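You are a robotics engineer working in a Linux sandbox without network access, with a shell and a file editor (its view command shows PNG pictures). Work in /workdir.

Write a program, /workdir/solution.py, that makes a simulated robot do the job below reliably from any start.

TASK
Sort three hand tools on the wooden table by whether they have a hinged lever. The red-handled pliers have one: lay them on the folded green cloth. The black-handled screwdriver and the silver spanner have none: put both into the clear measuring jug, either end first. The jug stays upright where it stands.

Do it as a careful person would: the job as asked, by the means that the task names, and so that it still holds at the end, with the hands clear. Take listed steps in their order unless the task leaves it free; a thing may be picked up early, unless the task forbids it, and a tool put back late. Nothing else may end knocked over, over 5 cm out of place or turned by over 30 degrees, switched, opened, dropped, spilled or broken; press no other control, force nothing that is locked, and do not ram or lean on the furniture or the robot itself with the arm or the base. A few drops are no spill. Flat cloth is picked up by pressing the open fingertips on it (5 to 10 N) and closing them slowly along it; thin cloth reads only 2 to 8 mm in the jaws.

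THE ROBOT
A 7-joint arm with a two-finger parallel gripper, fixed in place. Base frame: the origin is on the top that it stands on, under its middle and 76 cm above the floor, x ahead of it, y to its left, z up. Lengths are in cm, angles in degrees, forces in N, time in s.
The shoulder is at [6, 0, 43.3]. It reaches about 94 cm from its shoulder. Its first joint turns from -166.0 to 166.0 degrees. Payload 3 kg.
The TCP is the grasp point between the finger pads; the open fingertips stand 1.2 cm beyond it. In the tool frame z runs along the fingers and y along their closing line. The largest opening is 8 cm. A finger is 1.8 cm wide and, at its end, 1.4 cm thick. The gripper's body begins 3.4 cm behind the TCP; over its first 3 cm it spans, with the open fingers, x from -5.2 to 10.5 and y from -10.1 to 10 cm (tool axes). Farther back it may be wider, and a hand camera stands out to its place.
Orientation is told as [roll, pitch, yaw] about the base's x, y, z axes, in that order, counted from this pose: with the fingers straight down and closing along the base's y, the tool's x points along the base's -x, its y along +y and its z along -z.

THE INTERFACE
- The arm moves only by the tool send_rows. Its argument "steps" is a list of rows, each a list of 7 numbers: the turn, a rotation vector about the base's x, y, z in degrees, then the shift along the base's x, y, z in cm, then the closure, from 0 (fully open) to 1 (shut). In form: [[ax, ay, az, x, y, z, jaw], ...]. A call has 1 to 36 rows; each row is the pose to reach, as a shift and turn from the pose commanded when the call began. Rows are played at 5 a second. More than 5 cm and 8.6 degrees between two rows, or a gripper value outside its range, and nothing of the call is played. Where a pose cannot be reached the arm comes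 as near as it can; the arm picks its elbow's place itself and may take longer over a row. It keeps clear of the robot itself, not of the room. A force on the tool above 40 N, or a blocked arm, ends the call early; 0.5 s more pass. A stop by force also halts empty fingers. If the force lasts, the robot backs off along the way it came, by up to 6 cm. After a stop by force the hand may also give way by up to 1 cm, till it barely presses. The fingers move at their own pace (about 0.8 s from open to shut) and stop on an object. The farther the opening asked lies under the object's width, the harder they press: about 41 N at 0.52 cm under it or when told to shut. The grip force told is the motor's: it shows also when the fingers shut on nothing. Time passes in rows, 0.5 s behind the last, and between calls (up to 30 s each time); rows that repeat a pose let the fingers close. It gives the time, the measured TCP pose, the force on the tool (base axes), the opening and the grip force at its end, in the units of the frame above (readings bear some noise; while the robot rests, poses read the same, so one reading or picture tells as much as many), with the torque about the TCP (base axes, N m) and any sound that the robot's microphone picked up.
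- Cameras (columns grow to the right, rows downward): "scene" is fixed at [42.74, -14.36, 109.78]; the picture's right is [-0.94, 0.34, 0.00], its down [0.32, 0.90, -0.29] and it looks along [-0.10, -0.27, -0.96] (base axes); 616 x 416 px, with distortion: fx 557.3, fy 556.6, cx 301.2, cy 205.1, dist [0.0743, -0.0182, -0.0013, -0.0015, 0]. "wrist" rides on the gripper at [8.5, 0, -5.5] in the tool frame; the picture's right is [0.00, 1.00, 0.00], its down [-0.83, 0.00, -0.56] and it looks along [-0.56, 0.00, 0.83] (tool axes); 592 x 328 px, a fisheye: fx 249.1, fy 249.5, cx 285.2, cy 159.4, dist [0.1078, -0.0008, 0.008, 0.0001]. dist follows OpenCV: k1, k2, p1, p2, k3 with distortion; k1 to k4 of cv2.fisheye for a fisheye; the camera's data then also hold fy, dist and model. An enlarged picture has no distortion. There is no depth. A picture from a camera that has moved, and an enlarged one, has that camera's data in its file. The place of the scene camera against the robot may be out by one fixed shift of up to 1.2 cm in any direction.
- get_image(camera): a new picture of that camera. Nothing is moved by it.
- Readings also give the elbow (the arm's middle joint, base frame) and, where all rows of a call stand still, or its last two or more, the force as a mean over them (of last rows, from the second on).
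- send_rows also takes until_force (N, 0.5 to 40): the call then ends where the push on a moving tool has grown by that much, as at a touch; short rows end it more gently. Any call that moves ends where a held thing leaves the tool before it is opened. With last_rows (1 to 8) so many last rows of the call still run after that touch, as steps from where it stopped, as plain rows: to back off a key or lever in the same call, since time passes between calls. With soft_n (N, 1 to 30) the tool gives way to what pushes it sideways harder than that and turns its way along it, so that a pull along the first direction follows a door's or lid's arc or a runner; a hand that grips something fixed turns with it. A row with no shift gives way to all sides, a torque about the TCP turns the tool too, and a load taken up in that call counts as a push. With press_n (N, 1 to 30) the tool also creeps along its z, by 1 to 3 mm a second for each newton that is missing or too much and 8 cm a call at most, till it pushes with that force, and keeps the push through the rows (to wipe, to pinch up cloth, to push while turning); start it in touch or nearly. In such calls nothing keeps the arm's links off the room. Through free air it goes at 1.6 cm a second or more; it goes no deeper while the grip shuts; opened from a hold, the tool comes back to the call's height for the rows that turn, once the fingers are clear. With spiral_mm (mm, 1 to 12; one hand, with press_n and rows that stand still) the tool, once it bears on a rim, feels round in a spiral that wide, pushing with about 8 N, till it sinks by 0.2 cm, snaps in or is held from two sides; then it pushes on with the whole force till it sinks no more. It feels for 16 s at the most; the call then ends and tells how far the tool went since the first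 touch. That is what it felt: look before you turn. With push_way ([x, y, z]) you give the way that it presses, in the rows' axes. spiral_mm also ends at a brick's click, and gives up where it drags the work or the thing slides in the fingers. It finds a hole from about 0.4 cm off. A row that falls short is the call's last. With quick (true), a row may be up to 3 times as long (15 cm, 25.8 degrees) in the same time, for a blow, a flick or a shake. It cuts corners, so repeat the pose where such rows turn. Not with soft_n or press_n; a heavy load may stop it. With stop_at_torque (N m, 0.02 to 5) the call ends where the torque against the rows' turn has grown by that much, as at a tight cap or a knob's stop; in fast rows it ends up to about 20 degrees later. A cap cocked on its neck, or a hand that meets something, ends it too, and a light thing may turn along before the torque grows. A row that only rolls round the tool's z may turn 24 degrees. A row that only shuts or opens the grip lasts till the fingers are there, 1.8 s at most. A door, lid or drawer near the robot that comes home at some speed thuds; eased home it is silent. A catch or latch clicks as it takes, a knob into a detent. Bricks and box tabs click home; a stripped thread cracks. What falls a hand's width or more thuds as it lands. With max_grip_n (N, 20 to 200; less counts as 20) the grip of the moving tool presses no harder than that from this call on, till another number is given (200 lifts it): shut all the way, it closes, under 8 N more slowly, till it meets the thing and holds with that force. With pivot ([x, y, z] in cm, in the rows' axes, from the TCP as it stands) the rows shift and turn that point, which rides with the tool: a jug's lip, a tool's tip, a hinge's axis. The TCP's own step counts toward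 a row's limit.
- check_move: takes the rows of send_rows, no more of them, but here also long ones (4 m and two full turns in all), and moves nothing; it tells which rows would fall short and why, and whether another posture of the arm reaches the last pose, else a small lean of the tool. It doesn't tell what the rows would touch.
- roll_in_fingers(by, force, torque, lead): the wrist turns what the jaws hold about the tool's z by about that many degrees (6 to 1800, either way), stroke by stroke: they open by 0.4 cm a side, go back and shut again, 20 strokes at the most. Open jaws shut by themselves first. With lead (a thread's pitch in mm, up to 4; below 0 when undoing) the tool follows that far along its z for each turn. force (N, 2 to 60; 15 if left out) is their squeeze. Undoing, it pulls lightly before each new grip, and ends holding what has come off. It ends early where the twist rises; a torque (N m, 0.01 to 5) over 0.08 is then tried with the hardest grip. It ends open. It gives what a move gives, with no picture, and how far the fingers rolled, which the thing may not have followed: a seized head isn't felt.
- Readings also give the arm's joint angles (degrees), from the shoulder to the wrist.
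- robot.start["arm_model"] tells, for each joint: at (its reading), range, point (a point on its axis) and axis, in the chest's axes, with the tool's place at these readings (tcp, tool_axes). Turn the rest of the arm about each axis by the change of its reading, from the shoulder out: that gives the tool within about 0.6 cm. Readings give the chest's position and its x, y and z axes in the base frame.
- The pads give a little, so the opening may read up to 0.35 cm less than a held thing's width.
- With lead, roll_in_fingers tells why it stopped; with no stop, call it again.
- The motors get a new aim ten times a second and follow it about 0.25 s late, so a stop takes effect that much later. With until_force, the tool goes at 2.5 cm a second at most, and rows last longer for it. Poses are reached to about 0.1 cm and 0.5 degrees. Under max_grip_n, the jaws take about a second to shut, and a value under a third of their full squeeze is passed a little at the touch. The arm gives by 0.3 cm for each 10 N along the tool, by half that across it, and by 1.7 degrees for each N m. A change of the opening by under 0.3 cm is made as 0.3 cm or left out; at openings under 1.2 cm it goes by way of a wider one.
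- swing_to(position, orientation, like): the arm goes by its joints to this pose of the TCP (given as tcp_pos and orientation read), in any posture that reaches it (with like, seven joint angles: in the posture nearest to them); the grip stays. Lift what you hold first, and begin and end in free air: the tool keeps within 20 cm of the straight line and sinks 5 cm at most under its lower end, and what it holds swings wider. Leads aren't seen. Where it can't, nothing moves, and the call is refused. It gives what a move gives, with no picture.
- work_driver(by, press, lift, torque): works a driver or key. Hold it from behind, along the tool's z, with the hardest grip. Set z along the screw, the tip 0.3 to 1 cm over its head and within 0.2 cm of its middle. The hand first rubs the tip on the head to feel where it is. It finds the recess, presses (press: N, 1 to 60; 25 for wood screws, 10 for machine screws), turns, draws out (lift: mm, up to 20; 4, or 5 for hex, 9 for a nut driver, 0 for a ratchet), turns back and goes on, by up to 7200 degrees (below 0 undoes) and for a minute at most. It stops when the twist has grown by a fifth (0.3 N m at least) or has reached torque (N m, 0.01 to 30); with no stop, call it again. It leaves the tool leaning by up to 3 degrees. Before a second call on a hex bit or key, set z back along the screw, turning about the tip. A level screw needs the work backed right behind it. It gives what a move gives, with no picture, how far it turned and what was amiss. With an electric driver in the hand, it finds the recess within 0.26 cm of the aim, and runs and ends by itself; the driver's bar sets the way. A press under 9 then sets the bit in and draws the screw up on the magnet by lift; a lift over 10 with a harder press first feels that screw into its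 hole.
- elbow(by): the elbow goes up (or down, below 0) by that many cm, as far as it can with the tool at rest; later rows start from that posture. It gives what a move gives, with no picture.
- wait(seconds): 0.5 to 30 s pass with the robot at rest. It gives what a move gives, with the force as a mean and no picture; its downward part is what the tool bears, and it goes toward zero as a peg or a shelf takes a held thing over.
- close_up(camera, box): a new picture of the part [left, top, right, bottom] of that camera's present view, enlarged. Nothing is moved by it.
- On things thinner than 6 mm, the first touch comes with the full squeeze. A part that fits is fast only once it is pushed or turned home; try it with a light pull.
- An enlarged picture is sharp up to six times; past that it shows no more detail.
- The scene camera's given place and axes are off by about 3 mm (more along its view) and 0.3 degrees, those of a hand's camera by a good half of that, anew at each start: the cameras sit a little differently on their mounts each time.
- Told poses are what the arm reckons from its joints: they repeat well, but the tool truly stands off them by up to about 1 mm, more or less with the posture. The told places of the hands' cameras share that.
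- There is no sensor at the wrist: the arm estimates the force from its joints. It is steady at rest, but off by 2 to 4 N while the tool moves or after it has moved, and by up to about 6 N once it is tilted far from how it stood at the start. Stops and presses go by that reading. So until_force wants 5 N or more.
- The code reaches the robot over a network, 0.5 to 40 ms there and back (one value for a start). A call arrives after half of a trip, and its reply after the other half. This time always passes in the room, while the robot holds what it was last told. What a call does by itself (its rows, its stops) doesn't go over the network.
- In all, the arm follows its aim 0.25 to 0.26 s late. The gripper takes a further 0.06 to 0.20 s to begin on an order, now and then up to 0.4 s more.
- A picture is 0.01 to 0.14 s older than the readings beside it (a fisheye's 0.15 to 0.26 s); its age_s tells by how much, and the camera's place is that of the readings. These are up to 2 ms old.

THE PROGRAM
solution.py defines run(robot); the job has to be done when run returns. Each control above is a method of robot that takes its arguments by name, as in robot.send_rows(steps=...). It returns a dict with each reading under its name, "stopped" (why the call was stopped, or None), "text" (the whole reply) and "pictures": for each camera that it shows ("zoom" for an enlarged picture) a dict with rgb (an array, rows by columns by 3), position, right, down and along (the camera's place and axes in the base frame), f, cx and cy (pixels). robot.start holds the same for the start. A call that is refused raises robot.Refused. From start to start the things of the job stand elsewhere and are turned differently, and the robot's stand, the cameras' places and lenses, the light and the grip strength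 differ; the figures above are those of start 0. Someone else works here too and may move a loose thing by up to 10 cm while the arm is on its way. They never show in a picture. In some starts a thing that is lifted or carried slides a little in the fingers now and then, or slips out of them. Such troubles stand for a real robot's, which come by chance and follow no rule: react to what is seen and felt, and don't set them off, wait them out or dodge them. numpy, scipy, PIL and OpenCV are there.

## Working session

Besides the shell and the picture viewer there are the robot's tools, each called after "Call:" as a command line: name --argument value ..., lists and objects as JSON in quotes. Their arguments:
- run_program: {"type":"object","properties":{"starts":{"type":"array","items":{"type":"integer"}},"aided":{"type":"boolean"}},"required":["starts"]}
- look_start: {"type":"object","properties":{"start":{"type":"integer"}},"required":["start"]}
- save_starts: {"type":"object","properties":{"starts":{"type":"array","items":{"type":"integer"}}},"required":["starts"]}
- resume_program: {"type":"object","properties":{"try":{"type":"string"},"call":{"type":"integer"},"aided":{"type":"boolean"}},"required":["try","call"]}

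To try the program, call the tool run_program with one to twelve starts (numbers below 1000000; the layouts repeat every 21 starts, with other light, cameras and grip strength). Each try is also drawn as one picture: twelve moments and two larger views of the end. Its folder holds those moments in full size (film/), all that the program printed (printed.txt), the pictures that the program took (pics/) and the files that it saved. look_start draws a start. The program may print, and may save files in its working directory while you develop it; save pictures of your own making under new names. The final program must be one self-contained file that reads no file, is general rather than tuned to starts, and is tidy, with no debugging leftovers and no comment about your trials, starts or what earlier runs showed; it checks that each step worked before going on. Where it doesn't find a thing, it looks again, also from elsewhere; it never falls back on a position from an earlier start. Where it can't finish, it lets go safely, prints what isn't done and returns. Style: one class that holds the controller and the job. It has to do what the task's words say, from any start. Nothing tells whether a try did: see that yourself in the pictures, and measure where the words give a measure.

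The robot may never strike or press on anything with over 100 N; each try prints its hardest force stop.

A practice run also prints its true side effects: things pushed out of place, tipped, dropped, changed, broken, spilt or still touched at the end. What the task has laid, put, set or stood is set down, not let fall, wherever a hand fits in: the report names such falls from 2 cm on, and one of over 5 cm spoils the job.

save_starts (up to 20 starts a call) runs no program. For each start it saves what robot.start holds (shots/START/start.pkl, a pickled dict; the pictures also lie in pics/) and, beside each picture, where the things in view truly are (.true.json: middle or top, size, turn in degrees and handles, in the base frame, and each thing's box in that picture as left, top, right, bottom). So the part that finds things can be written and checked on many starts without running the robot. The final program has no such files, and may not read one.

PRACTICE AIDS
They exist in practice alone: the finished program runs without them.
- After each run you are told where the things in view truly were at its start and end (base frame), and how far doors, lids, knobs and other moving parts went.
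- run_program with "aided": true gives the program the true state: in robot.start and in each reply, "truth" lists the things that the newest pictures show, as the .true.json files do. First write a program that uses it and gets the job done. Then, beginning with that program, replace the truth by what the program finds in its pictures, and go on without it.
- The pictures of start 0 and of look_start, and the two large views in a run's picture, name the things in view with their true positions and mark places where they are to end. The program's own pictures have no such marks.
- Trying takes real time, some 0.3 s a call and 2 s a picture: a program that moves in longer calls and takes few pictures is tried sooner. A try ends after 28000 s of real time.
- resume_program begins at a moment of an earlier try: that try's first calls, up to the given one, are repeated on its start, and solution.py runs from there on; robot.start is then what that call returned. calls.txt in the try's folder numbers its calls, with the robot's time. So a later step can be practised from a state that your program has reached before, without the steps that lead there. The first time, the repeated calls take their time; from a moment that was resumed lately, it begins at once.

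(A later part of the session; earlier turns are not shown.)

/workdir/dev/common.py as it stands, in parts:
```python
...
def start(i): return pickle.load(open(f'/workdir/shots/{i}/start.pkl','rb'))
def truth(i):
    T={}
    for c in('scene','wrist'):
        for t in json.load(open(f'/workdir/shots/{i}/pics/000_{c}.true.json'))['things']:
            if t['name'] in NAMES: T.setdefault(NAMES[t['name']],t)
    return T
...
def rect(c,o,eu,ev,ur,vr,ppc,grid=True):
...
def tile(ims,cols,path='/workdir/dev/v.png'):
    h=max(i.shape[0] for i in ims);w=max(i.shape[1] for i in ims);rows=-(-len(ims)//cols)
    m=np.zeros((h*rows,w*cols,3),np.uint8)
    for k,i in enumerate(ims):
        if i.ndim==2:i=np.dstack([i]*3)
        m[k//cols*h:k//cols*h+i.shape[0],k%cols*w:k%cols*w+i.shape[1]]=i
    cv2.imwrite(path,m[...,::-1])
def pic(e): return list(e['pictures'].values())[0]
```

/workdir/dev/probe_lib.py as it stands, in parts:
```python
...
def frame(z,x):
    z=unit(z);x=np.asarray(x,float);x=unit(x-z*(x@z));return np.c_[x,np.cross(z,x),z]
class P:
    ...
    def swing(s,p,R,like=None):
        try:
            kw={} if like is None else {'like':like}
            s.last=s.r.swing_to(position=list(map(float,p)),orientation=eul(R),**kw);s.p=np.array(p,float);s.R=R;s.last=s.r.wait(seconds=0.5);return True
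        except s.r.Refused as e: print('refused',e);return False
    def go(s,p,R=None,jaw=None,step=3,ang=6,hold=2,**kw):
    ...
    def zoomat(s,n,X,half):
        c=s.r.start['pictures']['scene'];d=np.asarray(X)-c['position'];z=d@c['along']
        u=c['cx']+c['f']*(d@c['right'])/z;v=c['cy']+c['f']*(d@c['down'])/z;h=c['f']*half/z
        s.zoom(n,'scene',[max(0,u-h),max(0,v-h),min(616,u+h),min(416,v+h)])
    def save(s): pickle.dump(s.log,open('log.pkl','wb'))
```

View /workdir/dev/v.png

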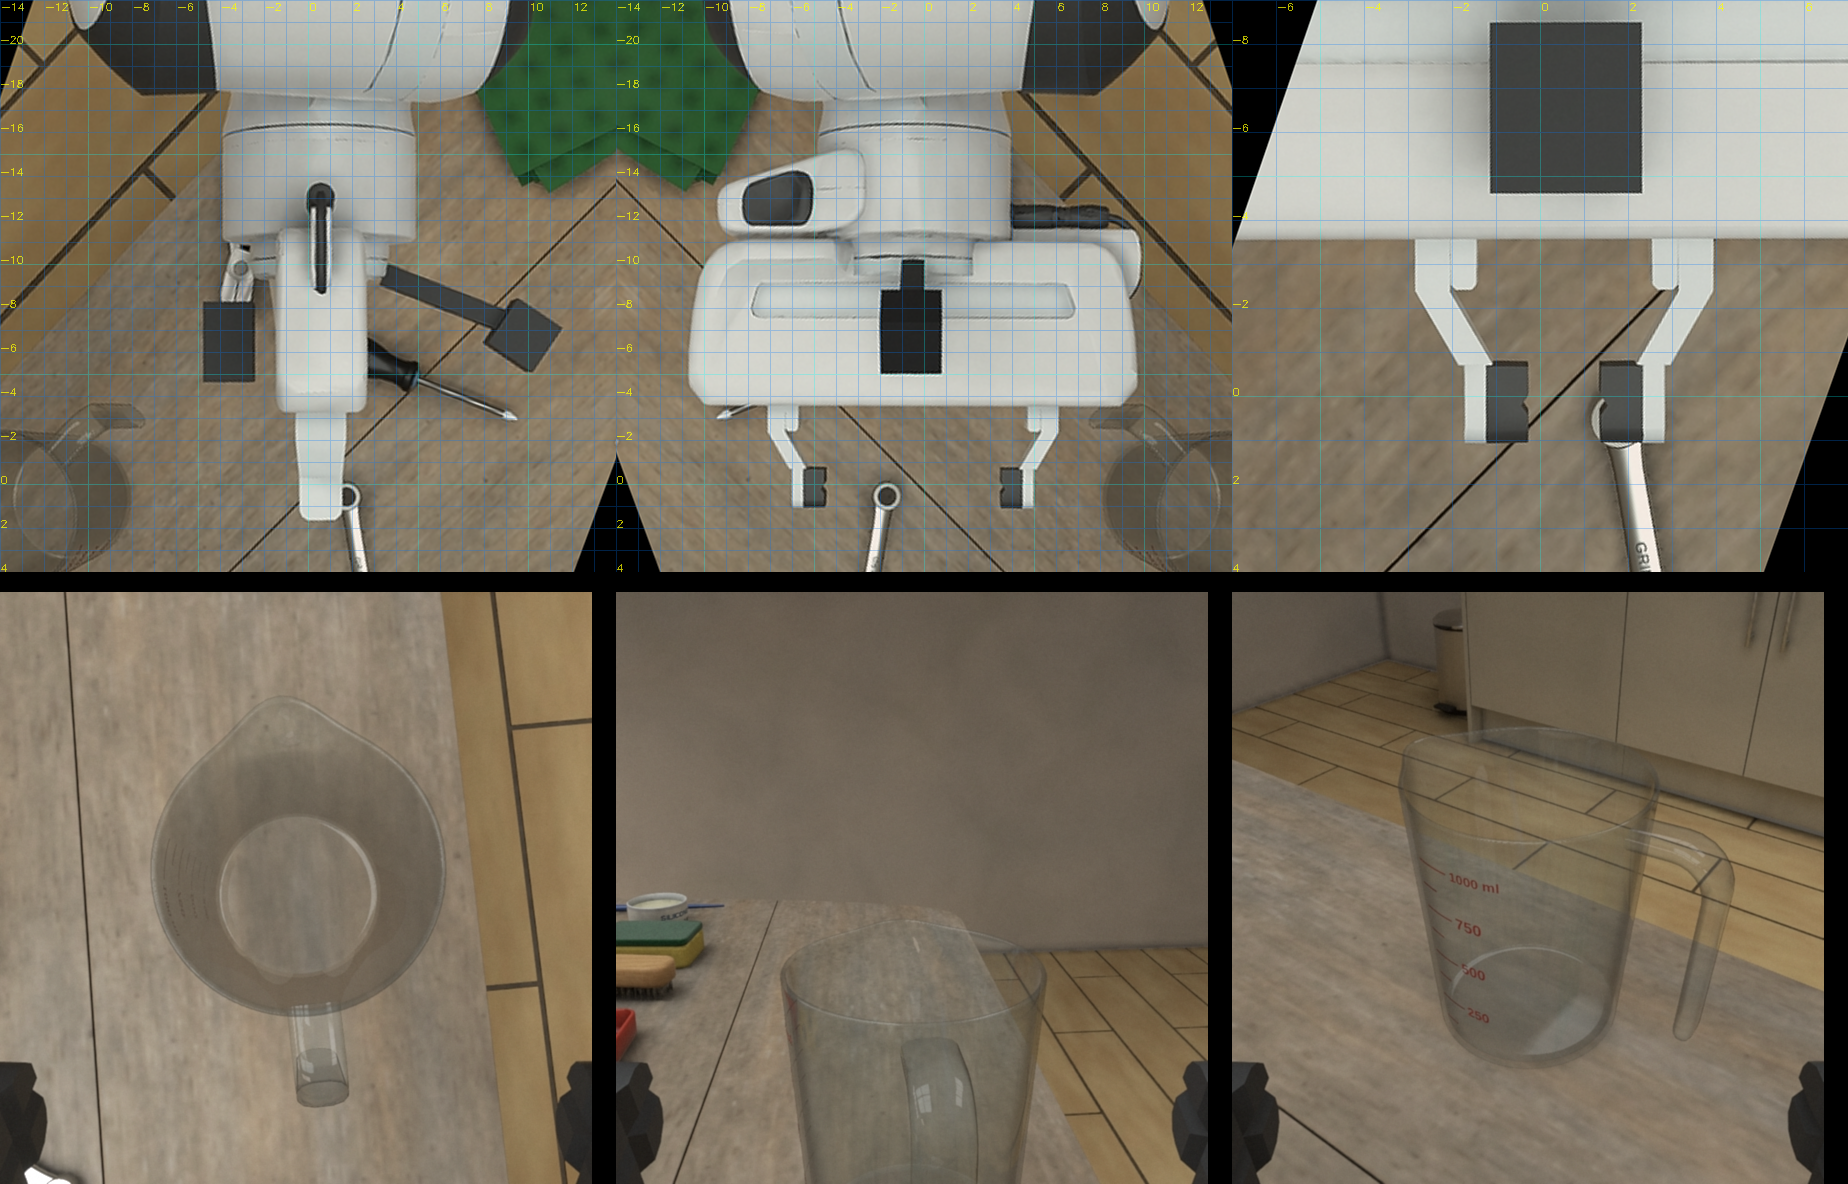

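```bash
cd /workdir/dev; python3 -c "
from common import *
L=pickle.load(open('../runs/003_start0/log.pkl','rb'));T=truth(0)
ims=[]
for n,k,z in (('pliers','pliers',1.0),('screw','screwdriver',1.35),('spanner','spanner',0.6)):
    t=T[k];a=np.radians(t['yaw']);u=np.array([np.cos(a),np.sin(a),0]);v=np.array([np.sin(a),-np.cos(a),0])
    ims.append(rect(pic(L[n]),[t['centre'][0],t['centre'][1],z],u,v,(-11,11),(-3.5,3.5),50))
tile(ims,1)
L=pickle.load(open('../runs/004_start0/log.pkl','rb'))
ims=[]
J=np.array([53,-57.3,0]);a=np.radians(136);u=np.array([np.cos(a),np.sin(a),0]);v=np.array([np.sin(a),-np.cos(a),0])
ims.append(rect(pic(L['jz0']),J+[0,0,14.4],u,v,(-9,12),(-8,8),28))
ims.append(rect(pic(L['jz0']),J+[0,0,0.2],u,v,(-9,12),(-8,8),28))
ims.append(rect(pic(L['jz3']),J,u,[0,0,-1],(-9,12),(-16,1),28))
tile(ims,3,'v2.png')
"
```

```text
(no output)
```

View /workdir/dev/v.png

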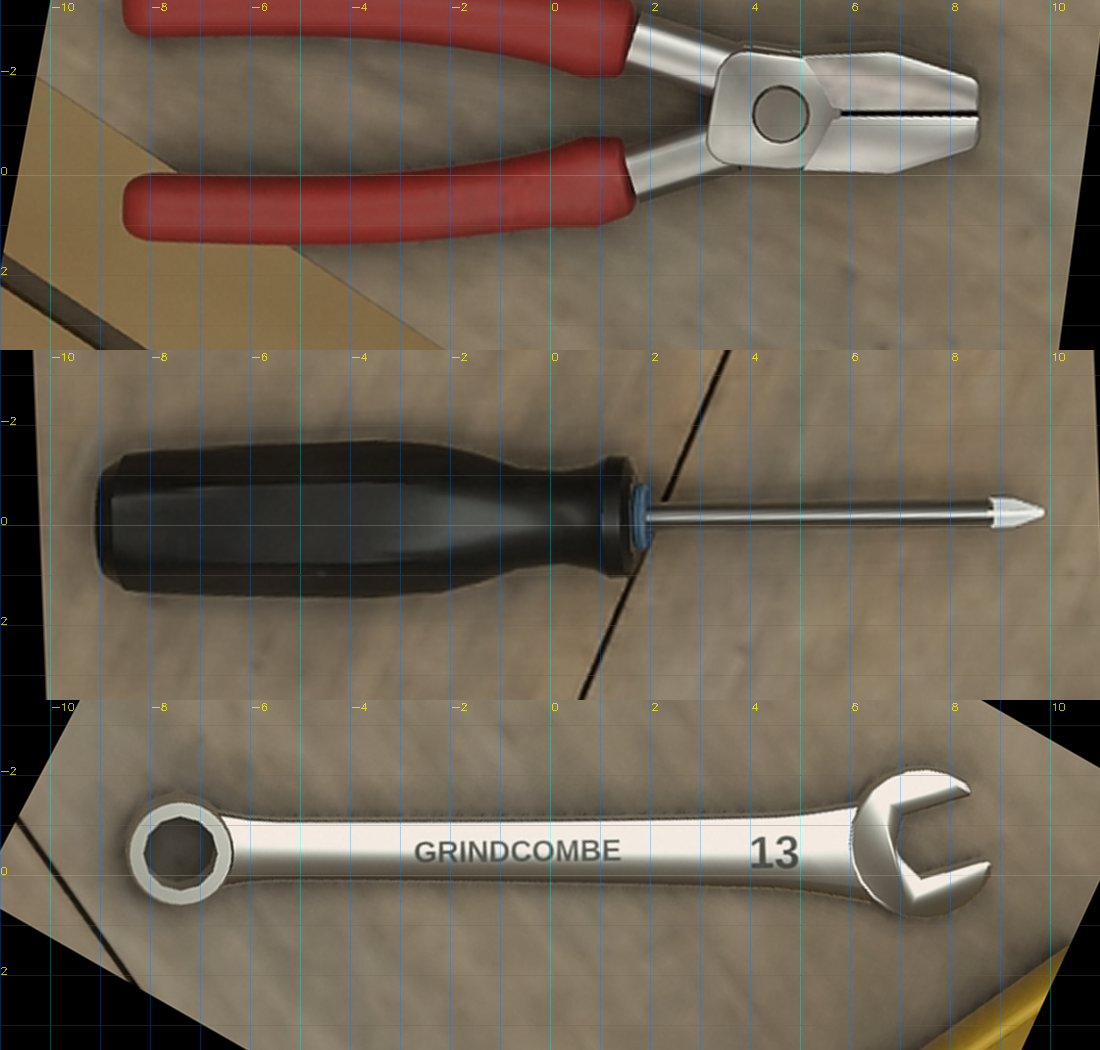

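View /workdir/dev/v2.png

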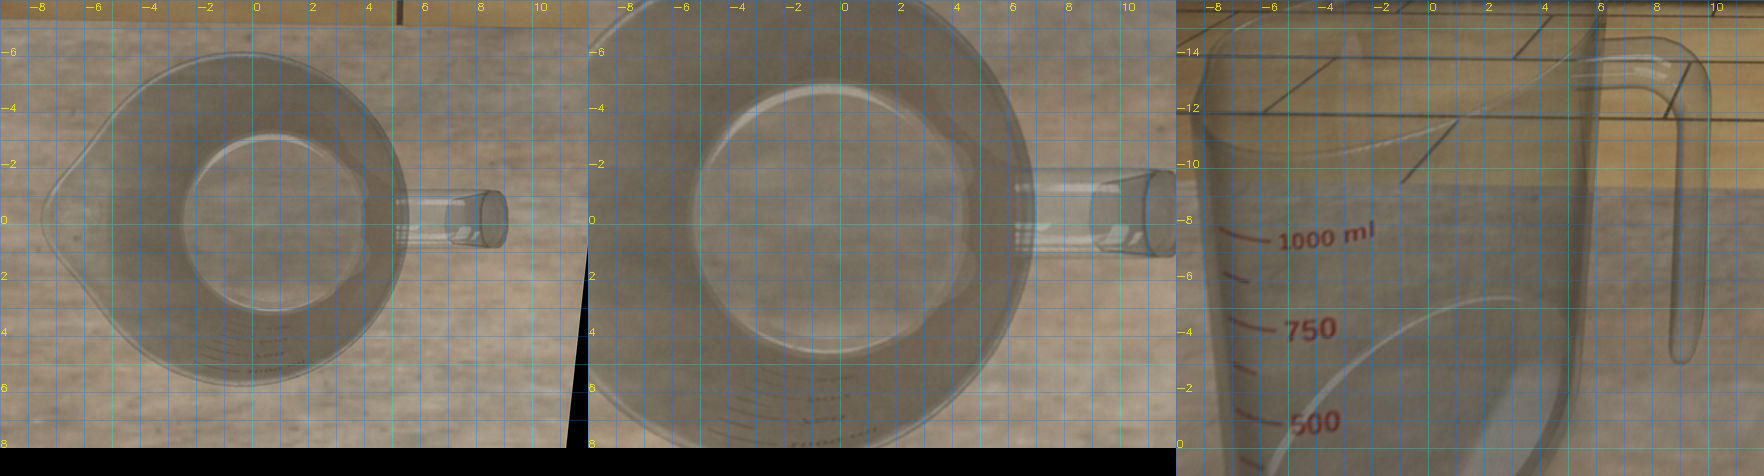

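```bash
cd /workdir; cat dev/probe_lib.py > solution.py; cat >> solution.py <<'E'
def run(robot):
    s=P(robot);Z=np.array([0,0,1.])
    T={t['name']:t for t in robot.start['truth']}
    def tr(name):
        r=robot.get_image(camera='scene');r2=robot.get_image(camera='wrist')
        for t in r['truth']+r2['truth']:
            if t['name']==name:
                print('   TRUE',t['centre'],t['yaw'],t['tilt'],t['foot_top_z'],'in hand',(s.R.T@(np.array(t['centre'])-s.p)).round(2));return
    J=np.array([52.9,-57.3,0])
    for name,sgn,L,a,phi,w,az in (('spanner',1,17.3,2.6,45,1.2,-51),('cross-head screwdriver',1,18.9,2.0,40,3.1,-75)):
        t=T[name];y=np.radians(t['yaw']);d=sgn*np.array([np.cos(y),np.sin(y),0]);f=np.radians(phi)
        R=frame(-np.cos(f)*Z+np.sin(f)*d,d)
        g=np.array(t['centre'])-d*(L/2-a);g[2]=1.2*np.cos(f)+.9*np.sin(f)+.12
        like=[-35,30,0,100,0,60,-200] if name=='spanner' else [-40,10,0,120,40,60,100]
        s.go(s.p+[0,0,1]);s.swing(g+[0,0,25],R,like)
        s.go(g+[0,0,4],jaw=1-(w+2.5)/8);s.go(g,step=1,until_force=8)
        s.zoomat(name+'0',g,10)
        s.go(g,jaw=1,hold=6);tr(name);s.pic(name+'w0','wrist')
        tipl=R.T@(np.array(t['centre'])+d*L/2-g);dl=R.T@d
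        s.go(g+[0,0,12]);tr(name);s.last=robot.wait(seconds=5);tr(name)
        h=np.array([np.cos(np.radians(az)),np.sin(np.radians(az)),0]);th=np.radians(90-phi+10)
        R2=frame(-np.cos(th)*Z+np.sin(th)*h,-Z)
        e=J+h*1+Z*.8-R2@tipl
        s.go(s.p+[0,0,15]);s.swing(e+Z*17,R2,[-50,10,0,120,0,0,0]);tr(name);s.pic(name+'w1','wrist');s.zoomat(name+'1',e+Z*5,16)
        s.go(e,step=1.5,until_force=8);tr(name);s.zoomat(name+'2',e-Z*5,12);s.pic(name+'w2','wrist')
        s.go(e,jaw=1-(w+2.5)/8,hold=6);tr(name)
        s.go(e-R2[:,2]*6+Z*4);s.go(s.p+Z*15);tr(name);s.zoomat(name+'3',e-Z*5,12)
    s.save()
E
```

```text
(no output)
```

Call:
run_program --starts '[0]' --aided true

```text
start 0: the program ran to its end; ended at 76 s after 72 calls; force stops 0; side effects: jug was pushed out of place; picture: runs/005_start0/film.png
truly, at the start (base frame, cm): pliers middle [30.2, -43.0, 0.8], turned -11.0 degrees; folded cleaning cloth middle [19.1, -17.8, 1.0], turned 118.0 degrees; cross-head screwdriver middle [42.9, -30.7, 1.4], turned 68.0 degrees; measuring jug middle [51.9, -56.3, 7.3], turned 136.0 degrees; spanner middle [59.8, -33.5, 0.4], turned 10.0 degrees
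truly, at the end (base frame, cm): pliers middle [30.2, -43.0, 0.8], turned -11.0 degrees; folded cleaning cloth middle [19.1, -17.8, 1.0], turned 118.0 degrees; cross-head screwdriver middle [52.9, -57.0, 15.8], turned -73.0 degrees; measuring jug middle [52.1, -62.1, 7.3], turned 164.0 degrees; ball bearing middle [68.5, -39.6, 0.8], turned -45.0 degrees
truly, parts that move: track link turns from 0 (shut) to 50 (open) degrees: -0 at the start, -0 to -0 on the way, -0 at the end; track link turns from 0 (shut) to 50 (open) degrees: -0 at the start, -0 to -0 on the way, -0 at the end; track link turns from 0 (shut) to 50 (open) degrees: -0 at the start, -0 to -0 on the way, -0 at the end; track link turns from 0 (shut) to 50 (open) degrees: 0 at the start, 0 to 0 on the way, 0 at the end; track link turns from 0 (shut) to 50 (open) degrees: -0 at the start, -0 to -0 on the way, -0 at the end
.1 q [-51.0, 26.3, 0.7, 129.8, 1.4, -30.8, -1.0]
go 38.0 [48.12, -51.41, 46.44] [0.0, -54.7, -51.0] F [1.2, 0.4, 2.0] M [0.01, 0.12, -0.17] gap 3.71 0.1 q [-48.1, 7.3, -2.0, 129.5, 3.0, -11.5, -2.2]
   TRUE [58.8, -33.2, 0.4] 17.0 1 [-0.2, 0.9] in hand [34.62 19.75 15.25]
go 39.1 [48.13, -51.38, 47.37] [0.0, -54.7, -51.0] F [0.7, 0.3, 1.0] M [-0.06, 0.1, -0.07] gap 3.71 0.1 q [-47.5, 6.4, -2.6, 129.2, 3.2, -10.2, -2.4]
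go 44.9 [40.13, -37.61, 5.57] [0.1, 40.0, -111.9] F [-0.2, 1.5, 1.1] M [-0.05, 0.01, 0.1] gap 5.6 0.1 q [-86.8, 52.9, 29.4, 112.1, 8.7, 46.9, 42.2]
go 47.4 [40.1, -37.61, 1.58] [0.1, 40.0, -111.9] F [-0.2, 2.8, 0.1] M [-0.02, -0.17, 0.03] gap 5.6 0.0 q [-84.8, 58.4, 27.2, 108.5, 8.1, 44.9, 41.0]
go 49.8 [40.1, -37.61, 1.59] [0.1, 40.0, -111.9] F [-0.2, 2.9, 0.3] M [-0.01, -0.17, 0.04] gap 3.04 41.1 q [-84.8, 58.4, 27.2, 108.5, 8.1, 44.9, 41.0]
   TRUE [42.9, -30.7, 1.4] 68.0 0 [0.0, 2.8] in hand [ 5.57 -0.    4.96]
go 51.5 [40.08, -37.55, 13.63] [0.1, 39.9, -111.9] F [-0.5, 1.3, -0.9] M [-0.02, -0.1, -0.1] gap 3.04 41.1 q [-89.8, 41.6, 33.0, 117.2, 12.3, 52.5, 43.3]
   TRUE [42.8, -30.7, 13.4] 68.0 0 [12.0, 14.8] in hand [ 5.54 -0.09  4.93]
   TRUE [42.8, -30.7, 13.4] 68.0 0 [12.0, 14.8] in hand [ 5.54 -0.09  4.93]
go 59.0 [40.12, -37.59, 28.62] [0.1, 39.9, -111.9] F [-0.7, 2.6, -1.6] M [-0.07, -0.12, -0.16] gap 3.04 40.9 q [-97.0, 23.1, 41.1, 118.8, 19.0, 68.0, 45.7]
   TRUE [52.7, -56.8, 26.9] -74.0 100 [17.4, 36.5] in hand [ 5.69 -0.06  5.15]
STOP stopped in row 9: the force on the tool changed by as much as was asked; the commanded pose now lies on the row's line, as far along as the tool got
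go 70.7 [52.42, -55.24, 23.27] [0.4, -60.2, -75.3] F [0.5, 0.2, 2.6] M [-0.05, -0.07, -0.15] gap 2.99 41.5 q [-8.8, 57.1, -36.3, 108.6, 40.2, -25.6, 12.6]
   TRUE [52.8, -56.8, 15.8] -74.0 100 [6.3, 25.4] in hand [ 5.68 -0.06  5.11]
go 72.9 [52.19, -55.18, 17.38] [-0.2, -60.1, -74.7] F [0.9, -1.1, 2.6] M [0.02, 0.09, -0.19] gap 5.6 0.1 q [-11.4, 64.7, -33.4, 104.2, 40.5, -28.5, 15.3]
   TRUE [52.9, -57.0, 15.8] -73.0 94 [6.3, 25.3] in hand [0.47 0.07 2.41]
go 74.4 [50.85, -50.18, 24.39] [-0.2, -60.1, -74.7] F [1.0, -0.4, 1.8] M [-0.09, -0.07, -0.23] gap 5.6 0.1 q [-3.1, 51.1, -36.3, 119.0, 42.5, -29.7, 11.5]
go 76.3 [50.97, -50.18, 39.37] [-0.2, -60.1, -74.7] F [0.4, -0.4, 2.7] M [0.04, -0.14, -0.3] gap 5.6 0.1 q [17.1, 40.6, -59.5, 122.3, 51.3, -13.4, -0.9]
   TRUE [52.9, -57.0, 15.8] -73.0 94 [6.3, 25.3] in hand [ 1.698e+01 -1.000e-02  1.785e+01]
```

```bash
cd /workdir; head -22 runs/005_start0/printed.txt | cut -c1-190; cd dev; python3 -c "
from common import *
L=pickle.load(open('../runs/005_start0/log.pkl','rb'));print(list(L))
ims=[cv2.resize(pic(L[k])['rgb'],None,fx=.7,fy=.7) for k in L if k.endswith(('0','2','3'))]
tile(ims,4)
"
```

```text
go 1.1 [20.25, -47.74, 39.57] [0.0, 0.0, 0.1] F [0.0, 0.0, -0.3] M [-0.18, -0.13, -0.04] gap 8.0 0.0 q [-70.8, -6.1, -2.6, 131.2, -0.3, 54.9, -73.2]
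go 8.8 [53.83, -34.56, 5.6] [0.0, 44.9, -169.8] F [0.7, 2.6, 1.4] M [-0.06, 0.04, 0.0] gap 3.71 0.1 q [-105.7, 87.0, 49.7, 110.4, -90.7, 6.7, -193.6]
go 11.3 [53.82, -34.49, 1.61] [0.0, 44.9, -169.8] F [0.7, 2.0, 0.8] M [-0.1, 0.1, -0.08] gap 3.71 0.1 q [-101.5, 89.2, 45.3, 105.7, -88.6, 2.3, -196.0]
go 13.6 [53.82, -34.49, 1.62] [-0.1, 44.9, -169.9] F [0.9, 1.9, 1.3] M [-0.1, 0.11, -0.11] gap 1.3 41.2 q [-101.5, 89.2, 45.3, 105.7, -88.5, 2.3, -196.0]
   TRUE [59.8, -33.4, 0.4] 10.0 1 [-0.2, 1.0] in hand [ 3.44 -0.1   5.14]
STOP stopped in row 4: the held thing left the tool; the commanded pose is now the measured one
go 14.7 [53.86, -34.55, 10.65] [0.0, 44.7, -169.9] F [0.3, 2.0, 1.0] M [-0.05, -0.06, -0.26] gap 0.0 30.3 q [-106.2, 78.7, 51.4, 116.2, -85.7, 6.0, -192.3]
   TRUE [58.8, -33.2, 0.4] 17.0 1 [-0.2, 0.9] in hand [-3.58 -0.46 10.87]
   TRUE [58.8, -33.2, 0.4] 17.0 1 [-0.2, 0.9] in hand [-3.58 -0.46 10.87]
go 22.1 [53.78, -34.54, 25.63] [0.0, 44.9, -169.8] F [1.0, 2.2, 0.1] M [-0.11, 0.02, -0.15] gap 0.0 30.6 q [-118.1, 68.8, 69.6, 128.3, -71.7, 17.0, -196.0]
   TRUE [58.8, -33.2, 0.4] 17.0 1 [-0.2, 0.9] in hand [32.98 19.75  8.11]
go 32.2 [51.26, -55.18, 24.0] [0.5, -54.9, -51.5] F [0.5, 1.3, 3.5] M [-0.03, -0.06, -0.05] gap 0.0 30.7 q [-51.3, 42.1, 1.1, 115.8, 1.3, -32.8, -1.1]
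   TRUE [58.8, -33.2, 0.4] 17.0 1 [-0.2, 0.9] in hand [19.06 19.75 -1.64]
go 34.5 [51.25, -55.19, 24.0] [0.5, -54.9, -51.4] F [0.5, 1.2, 3.5] M [0.01, -0.05, -0.04] gap 3.71 0.1 q [-51.3, 42.1, 1.1, 115.8, 1.3, -32.8, -1.1]
   TRUE [58.8, -33.2, 0.4] 17.0 1 [-0.2, 0.9] in hand [19.06 19.75 -1.64]
go 36.1 [48.1, -51.42, 31.42] [0.0, -54.7, -51.0] F [1.2, 0.2, 1.7] M [-0.02, 0.06, -0.14] gap 3.71 0.1 q [-51.0, 26.3, 0.7, 129.8, 1.4, -30.8, -1.0]
go 38.0 [48.12, -51.41, 46.44] [0.0, -54.7, -51.0] F [1.2, 0.4, 2.0] M [0.01, 0.12, -0.17] gap 3.71 0.1 q [-48.1, 7.3, -2.0, 129.5, 3.0, -11.5, -2.2]
   TRUE [58.8, -33.2, 0.4] 17.0 1 [-0.2, 0.9] in hand [34.62 19.75 15.25]
go 39.1 [48.13, -51.38, 47.37] [0.0, -54.7, -51.0] F [0.7, 0.3, 1.0] M [-0.06, 0.1, -0.07] gap 3.71 0.1 q [-47.5, 6.4, -2.6, 129.2, 3.2, -10.2, -2.4]
go 44.9 [40.13, -37.61, 5.57] [0.1, 40.0, -111.9] F [-0.2, 1.5, 1.1] M [-0.05, 0.01, 0.1] gap 5.6 0.1 q [-86.8, 52.9, 29.4, 112.1, 8.7, 46.9, 42.2]
go 47.4 [40.1, -37.61, 1.58] [0.1, 40.0, -111.9] F [-0.2, 2.8, 0.1] M [-0.02, -0.17, 0.03] gap 5.6 0.0 q [-84.8, 58.4, 27.2, 108.5, 8.1, 44.9, 41.0]
go 49.8 [40.1, -37.61, 1.59] [0.1, 40.0, -111.9] F [-0.2, 2.9, 0.3] M [-0.01, -0.17, 0.04] gap 3.04 41.1 q [-84.8, 58.4, 27.2, 108.5, 8.1, 44.9, 41.0]
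['spanner0', 'spannerw0', 'spannerw1', 'spanner1', 'spanner2', 'spannerw2', 'spanner3', 'cross-head screwdriver0', 'cross-head screwdriverw0', 'cross-head screwdriverw1', 'cross-head screwdriver1', 'cross-head screwdriver2', 'cross-head screwdriverw2', 'cross-head screwdriver3']
```

View /workdir/runs/005_start0/film.png

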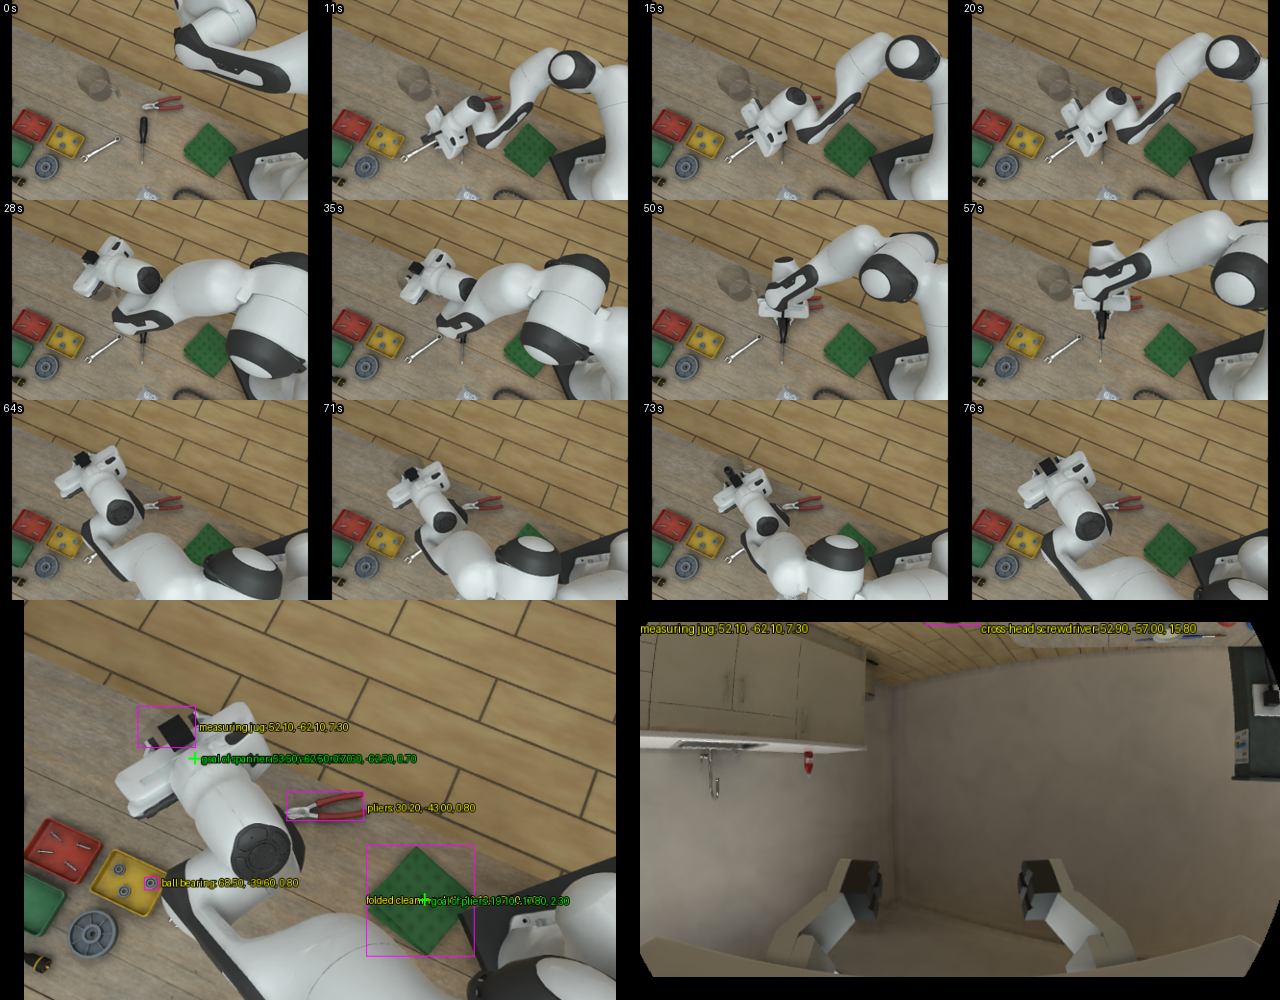

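View /workdir/dev/v.png

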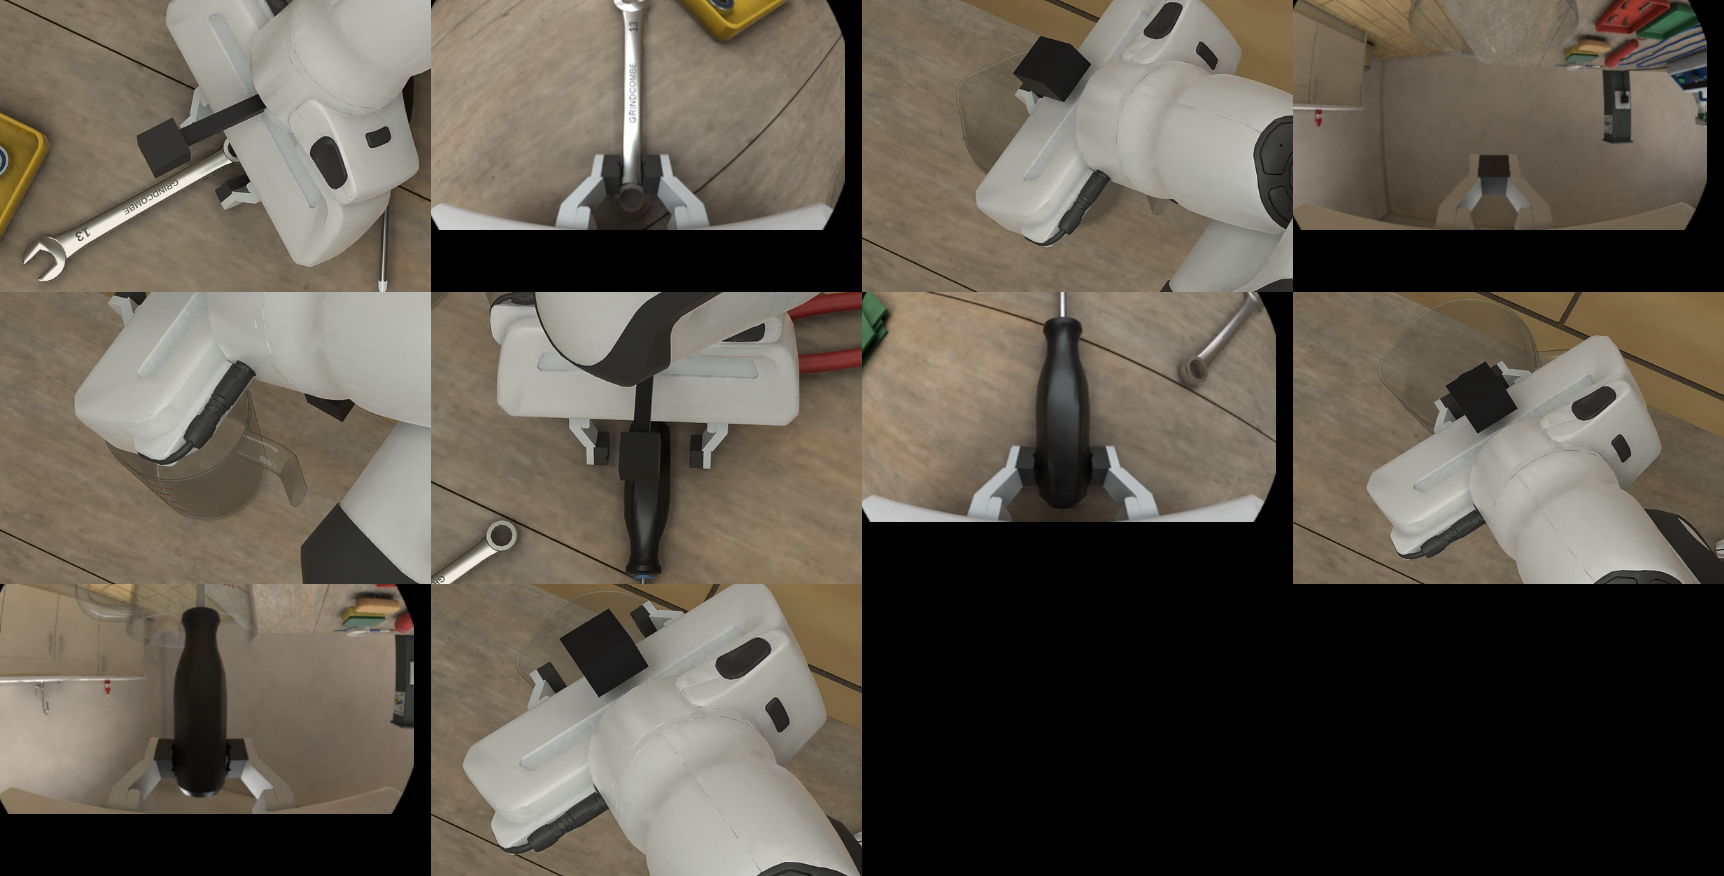

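```bash
cd /workdir/dev; ls ../runs/005_start0/pics | grep -c true; python3 -c "
from common import *
import glob
for f in sorted(glob.glob('../runs/005_start0/pics/*.true.json')):
    d=json.load(open(f))
    for t in d['things']:
        if t['name']=='measuring jug':print(f[-20:],d['time_s'],t['centre'],t['yaw'],t['tilt'])
L=pickle.load(open('../runs/005_start0/log.pkl','rb'))
for k,e in L.items(): print(k,e['time_s'],[(t['centre'],t['yaw']) for t in e.get('truth',[]) if t['name']=='measuring jug'])
tile([pic(L[k])['rgb'] for k in ('cross-head screwdriver1','cross-head screwdriverw1')],2)
" | tail -32; sed -n 50,62p ../runs/005_start0/calls.txt
```

```text
0
spanner0 11.3 [([51.9, -56.3, 7.3], 136.0)]
spannerw0 13.6 [([51.9, -56.3, 7.3], 136.0)]
spannerw1 28.4 [([51.9, -56.3, 7.3], 136.0)]
spanner1 28.4 [([51.9, -56.3, 7.3], 136.0)]
spanner2 32.2 [([51.9, -56.3, 7.3], 136.0)]
spannerw2 32.2 [([51.9, -56.3, 7.3], 136.0)]
spanner3 38.0 [([51.9, -56.3, 7.3], 136.0)]
cross-head screwdriver0 47.4 [([51.9, -56.3, 7.3], 136.0)]
cross-head screwdriverw0 49.8 [([51.9, -56.3, 7.3], 136.0)]
cross-head screwdriverw1 65.3 [([51.0, -62.5, 7.3], 148.0)]
cross-head screwdriver1 65.3 [([51.0, -62.5, 7.3], 148.0)]
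cross-head screwdriver2 70.7 [([52.1, -62.1, 7.3], 164.0)]
cross-head screwdriverw2 70.7 [([52.1, -62.1, 7.3], 164.0)]
cross-head screwdriver3 76.3 [([52.1, -62.1, 7.3], 164.0)]
50 57.0 s wait
51 57.0 s get_image
52 57.0 s get_image
53 59.0 s send_rows
54 64.3 s swing_to
55 65.3 s wait
56 65.3 s get_image
57 65.3 s get_image
58 65.3 s get_image
59 65.3 s close_up
60 70.7 s send_rows
61 70.7 s get_image
62 70.7 s get_image
```

View /workdir/dev/v.png

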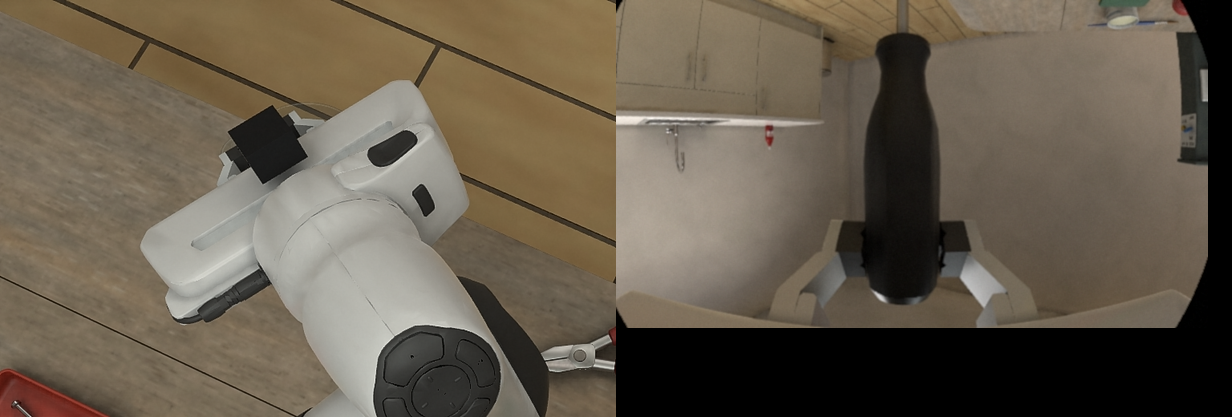

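```bash
cd /workdir; sed -i "s/        L=s.last;print('go'.*/        pass/" dev/probe_lib.py; cat dev/probe_lib.py > solution.py; cat >> solution.py <<'E'
def run(robot):
    s=P(robot);Z=np.array([0,0,1.]);name='spanner'
    def tr(pic=False):
        r=robot.get_image(camera='wrist') if pic else s.last
        for t in r['truth']:
            if t['name']==name:return t
    t=[t for t in robot.start['truth'] if t['name']==name][0];first=True
    for a,phi,m in ((2.8,0,.1),(2.8,10,.1),(2.8,20,.1),(2.8,30,.1),(2.8,40,0.0),(2.8,20,-.05),(1.03,20,.1),(1.03,40,.1),(1.03,0,.1),(2.8,10,.25),(8,0,.1)):
        y=np.radians(t['yaw']);d=np.array([np.cos(y),np.sin(y),0]);f=np.radians(phi)
        R=frame(-np.cos(f)*Z+np.sin(f)*d,-d if phi<=25 else d)
        if phi>25: R=frame(-np.cos(f)*Z+np.sin(f)*d,d)
        g=np.array(t['centre'])-d*(8.65-a);g[2]=1.2*np.cos(f)+.9*np.sin(f)+m
        like=[-35,30,0,100,0,60,-40] if phi<=25 else [-35,30,0,100,0,60,-200]
        s.swing(g+[0,0,18],R,like)
        s.go(g+[0,0,2],jaw=.45);s.go(g,step=1,until_force=8);F=s.last['ft_force'];z=s.last['tcp_pos'][2]
        s.go(g,jaw=1,hold=6);gap=s.last['finger_gap'];t0=tr(True)
        s.go(g+[0,0,8],step=1);t1=tr();s.last=robot.wait(seconds=4);t2=tr()
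        print(a,phi,m,'z',z,'F',F,'gap',gap,s.last['finger_gap'],s.last['finger_force'],[(x['tilt'],x['foot_top_z']) if x else None for x in (t0,t1,t2)])
        if s.last['finger_gap']>.3: s.go(g+[0,0,.1],step=1.5)
        s.go(s.p,jaw=.45,hold=4);s.go(s.p+[0,0,16]);t=tr(True) or t
E
```

```text
(no output)
```

Call:
run_program --starts '[0,21]' --aided true

```text
start 0: the program ran to its end; ended at 243 s after 130 calls; force stops 0; side effects: none; picture: runs/006_start0/film.png
truly, at the start (base frame, cm): pliers middle [30.2, -43.0, 0.8], turned -11.0 degrees; folded cleaning cloth middle [19.1, -17.8, 1.0], turned 118.0 degrees; cross-head screwdriver middle [42.9, -30.7, 1.4], turned 68.0 degrees; measuring jug middle [51.9, -56.3, 7.3], turned 136.0 degrees; spanner middle [59.8, -33.5, 0.4], turned 10.0 degrees
truly, at the end (base frame, cm): pliers middle [30.2, -43.0, 0.8], turned -11.0 degrees; folded cleaning cloth middle [19.1, -17.8, 1.0], turned 118.0 degrees; cross-head screwdriver middle [42.9, -30.7, 1.4], turned 68.0 degrees; measuring jug middle [51.9, -56.3, 7.3], turned 136.0 degrees; spanner middle [58.0, -33.5, 0.4], turned 15.0 degrees; ball bearing middle [68.5, -39.6, 0.8], turned -45.0 degrees; yellow parts tray middle [72.1, -41.0, 1.1], turned -45.0 degrees; ball bearing middle [73.8, -39.9, 0.8], turned -45.0 degrees; ball bearing middle [73.7, -44.5, 0.8], turned -45.0 degrees; spare wheel middle [81.3, -33.9, 0.9], turned -45.0 degrees; bagged ball bearing middle [48.2, -10.6, 0.5], turned -6.0 degrees; zip bag of bearings middle [50.3, -7.6, 0.4]; bagged ball bearing middle [46.4, -8.8, 0.5], turned -25.0 degrees; bagged ball bearing middle [48.7, -7.7, 0.5], turned -45.0 degrees; pan-head screw middle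 [79.2, -51.6, 0.9], turned -37.0 degrees; pan-head screw middle [82.6, -48.5, 0.9], turned -55.0 degrees
truly, parts that move: track link turns from 0 (shut) to 50 (open) degrees: -0 at the start, -0 to -0 on the way, -0 at the end; track link turns from 0 (shut) to 50 (open) degrees: -0 at the start, -0 to -0 on the way, -0 at the end; track link turns from 0 (shut) to 50 (open) degrees: 0 at the start, 0 to 0 on the way, 0 at the end
2.8 0 0.1 z 1.29 F [-0.1, -1.4, 1.3] gap 1.42 1.39 41.1 [(1, [-0.2, 0.9]), (32, [-0.1, 9.9]), (32, [-0.1, 9.9])]
2.8 10 0.1 z 1.47 F [-0.2, -0.1, 0.0] gap 1.39 1.36 40.8 [(1, [-0.2, 1.0]), (28, [0.9, 9.8]), (28, [0.9, 9.8])]
2.8 20 0.1 z 1.53 F [0.4, 0.9, 1.0] gap 1.33 1.28 40.8 [(1, [-0.2, 0.9]), (33, [-0.2, 10.1]), (33, [-0.2, 10.1])]
STOP stopped in row 7: the held thing left the tool; the commanded pose is now the measured one
2.8 30 0.1 z 1.59 F [0.6, 0.3, 0.1] gap 1.28 0.0 32.0 [(1, [-0.2, 0.9]), (1, [-0.2, 0.9]), (1, [-0.2, 0.9])]
STOP stopped in row 6: the held thing left the tool; the commanded pose is now the measured one
2.8 40 0.0 z 1.53 F [0.8, 1.1, 1.7] gap 1.28 0.0 31.7 [(1, [-0.2, 0.9]), (1, [-0.2, 0.9]), (1, [-0.2, 0.9])]
2.8 20 -0.05 z 1.48 F [0.0, -0.9, 1.1] gap 1.36 1.3 41.1 [(1, [-0.2, 0.9]), (32, [-0.2, 9.9]), (32, [-0.2, 9.9])]
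1.03 20 0.1 z 1.51 F [0.2, 0.5, 1.0] gap 1.8 1.8 41.1 [(1, [-0.2, 0.9]), (4, [6.9, 9.0]), (4, [6.9, 9.0])]
1.03 40 0.1 z 1.62 F [-0.3, 1.7, 0.3] gap 1.8 1.8 41.4 [(1, [-0.2, 0.9]), (1, [7.8, 8.9]), (1, [7.8, 8.9])]
1.03 0 0.1 z 1.28 F [0.3, -0.5, 0.8] gap 1.83 1.83 40.6 [(1, [-0.2, 0.9]), (1, [7.8, 8.9]), (1, [7.8, 9.0])]
2.8 10 0.25 z 1.62 F [0.0, -0.9, 0.8] gap 1.36 1.36 41.1 [(1, [-0.2, 0.9]), (32, [-0.2, 10.0]), (32, [-0.2, 10.0])]
8 0 0.1 z 1.3 F [0.3, 0.0, 0.7] gap 1.25 1.25 41.6 [(1, [-0.2, 0.9]), (1, [7.8, 8.9]), (1, [7.8, 8.9])]

start 21: the program ran to its end; ended at 254 s after 131 calls; force stops 0; side effects: none; picture: runs/006_start21/film.png
truly, at the start (base frame, cm): pliers middle [30.2, -43.0, 0.8], turned -11.0 degrees; folded cleaning cloth middle [19.1, -17.8, 1.0], turned 118.0 degrees; cross-head screwdriver middle [42.9, -30.7, 1.4], turned 68.0 degrees; measuring jug middle [51.9, -56.3, 7.3], turned 136.0 degrees; spanner middle [59.8, -33.5, 0.4], turned 10.0 degrees
truly, at the end (base frame, cm): pliers middle [30.2, -43.0, 0.8], turned -11.0 degrees; folded cleaning cloth middle [19.1, -17.8, 1.0], turned 118.0 degrees; cross-head screwdriver middle [42.9, -30.7, 1.4], turned 68.0 degrees; measuring jug middle [51.8, -57.8, 7.3], turned 153.0 degrees; spanner middle [51.9, -39.2, 0.4], turned 21.0 degrees; ball bearing middle [68.5, -39.6, 0.8], turned -45.0 degrees; yellow parts tray middle [72.1, -41.0, 1.1], turned -45.0 degrees; ball bearing middle [73.8, -39.9, 0.8], turned -45.0 degrees; ball bearing middle [73.7, -44.5, 0.8], turned -45.0 degrees; bagged ball bearing middle [48.2, -10.6, 0.5], turned -6.0 degrees; spare wheel middle [81.3, -33.9, 0.9], turned -45.0 degrees; pan-head screw middle [79.2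, -51.6, 0.9], turned -37.0 degrees; bagged ball bearing middle [46.4, -8.8, 0.5], turned -25.0 degrees; zip bag of bearings middle [50.3, -7.6, 0.4]; bagged ball bearing middle [48.7, -7.7, 0.5], turned -45.0 degrees; pan-head screw middle [82.6, -48.5, 0.9], turned -55.0 degrees
truly, parts that move: track link turns from 0 (shut) to 50 (open) degrees: -0 at the start, -0 to -0 on the way, -0 at the end; track link turns from 0 (shut) to 50 (open) degrees: -0 at the start, -0 to -0 on the way, -0 at the end; track link turns from 0 (shut) to 50 (open) degrees: 0 at the start, 0 to 0 on the way, 0 at the end
2.8 0 0.1 z 1.32 F [2.4, 1.2, 1.3] gap 1.43 1.41 29.8 [(1, [-0.2, 0.9]), (29, [0.5, 9.8]), (29, [0.4, 9.8])]
2.8 10 0.1 z 1.45 F [1.2, 3.7, 1.1] gap 1.39 1.36 30.3 [(1, [-0.2, 0.9]), (33, [-0.2, 10.0]), (33, [-0.2, 10.0])]
2.8 20 0.1 z 1.5 F [1.9, 2.6, 1.2] gap 0.0 0.0 16.2 [(1, [-0.2, 0.9]), (1, [-0.2, 0.9]), (1, [-0.2, 0.9])]
2.8 30 0.1 z 1.61 F [3.2, 2.6, -0.8] gap 1.28 1.26 30.2 [(1, [-0.2, 0.9]), (33, [-0.2, 10.2]), (33, [-0.2, 10.2])]
STOP stopped in row 3: the held thing left the tool; the commanded pose is now the measured one
2.8 40 0.0 z 1.54 F [2.5, 3.7, -0.9] gap 1.28 1.28 29.8 [(1, [-0.2, 0.9]), (23, [2.1, 9.8]), (24, [2.0, 9.8])]
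2.8 20 -0.05 z 1.46 F [2.1, 2.1, 2.5] gap 1.36 1.32 29.9 [(1, [-0.2, 1.0]), (33, [-0.2, 10.0]), (32, [-0.2, 9.9])]
1.03 20 0.1 z 1.54 F [2.3, 2.5, 1.0] gap 1.83 1.83 30.4 [(1, [-0.2, 0.9]), (1, [7.8, 8.9]), (1, [7.8, 8.9])]
1.03 40 0.1 z 1.66 F [2.6, 3.2, -0.9] gap 1.83 1.83 30.1 [(1, [-0.2, 0.9]), (1, [7.7, 8.9]), (1, [7.7, 8.9])]
1.03 0 0.1 z 1.28 F [2.5, 2.3, 0.7] gap 1.85 1.85 30.3 [(1, [-0.2, 0.9]), (1, [7.8, 9.0]), (1, [7.8, 9.0])]
2.8 10 0.25 z 1.61 F [1.9, 2.6, 2.3] gap 1.36 1.36 30.2 [(1, [-0.2, 0.9]), (33, [-0.2, 10.0]), (33, [-0.2, 10.0])]
8 0 0.1 z 1.3 F [0.7, 2.1, -0.2] gap 1.26 1.26 30.4 [(1, [-0.2, 0.9]), (1, [7.8, 8.9]), (1, [7.8, 8.9])]
```

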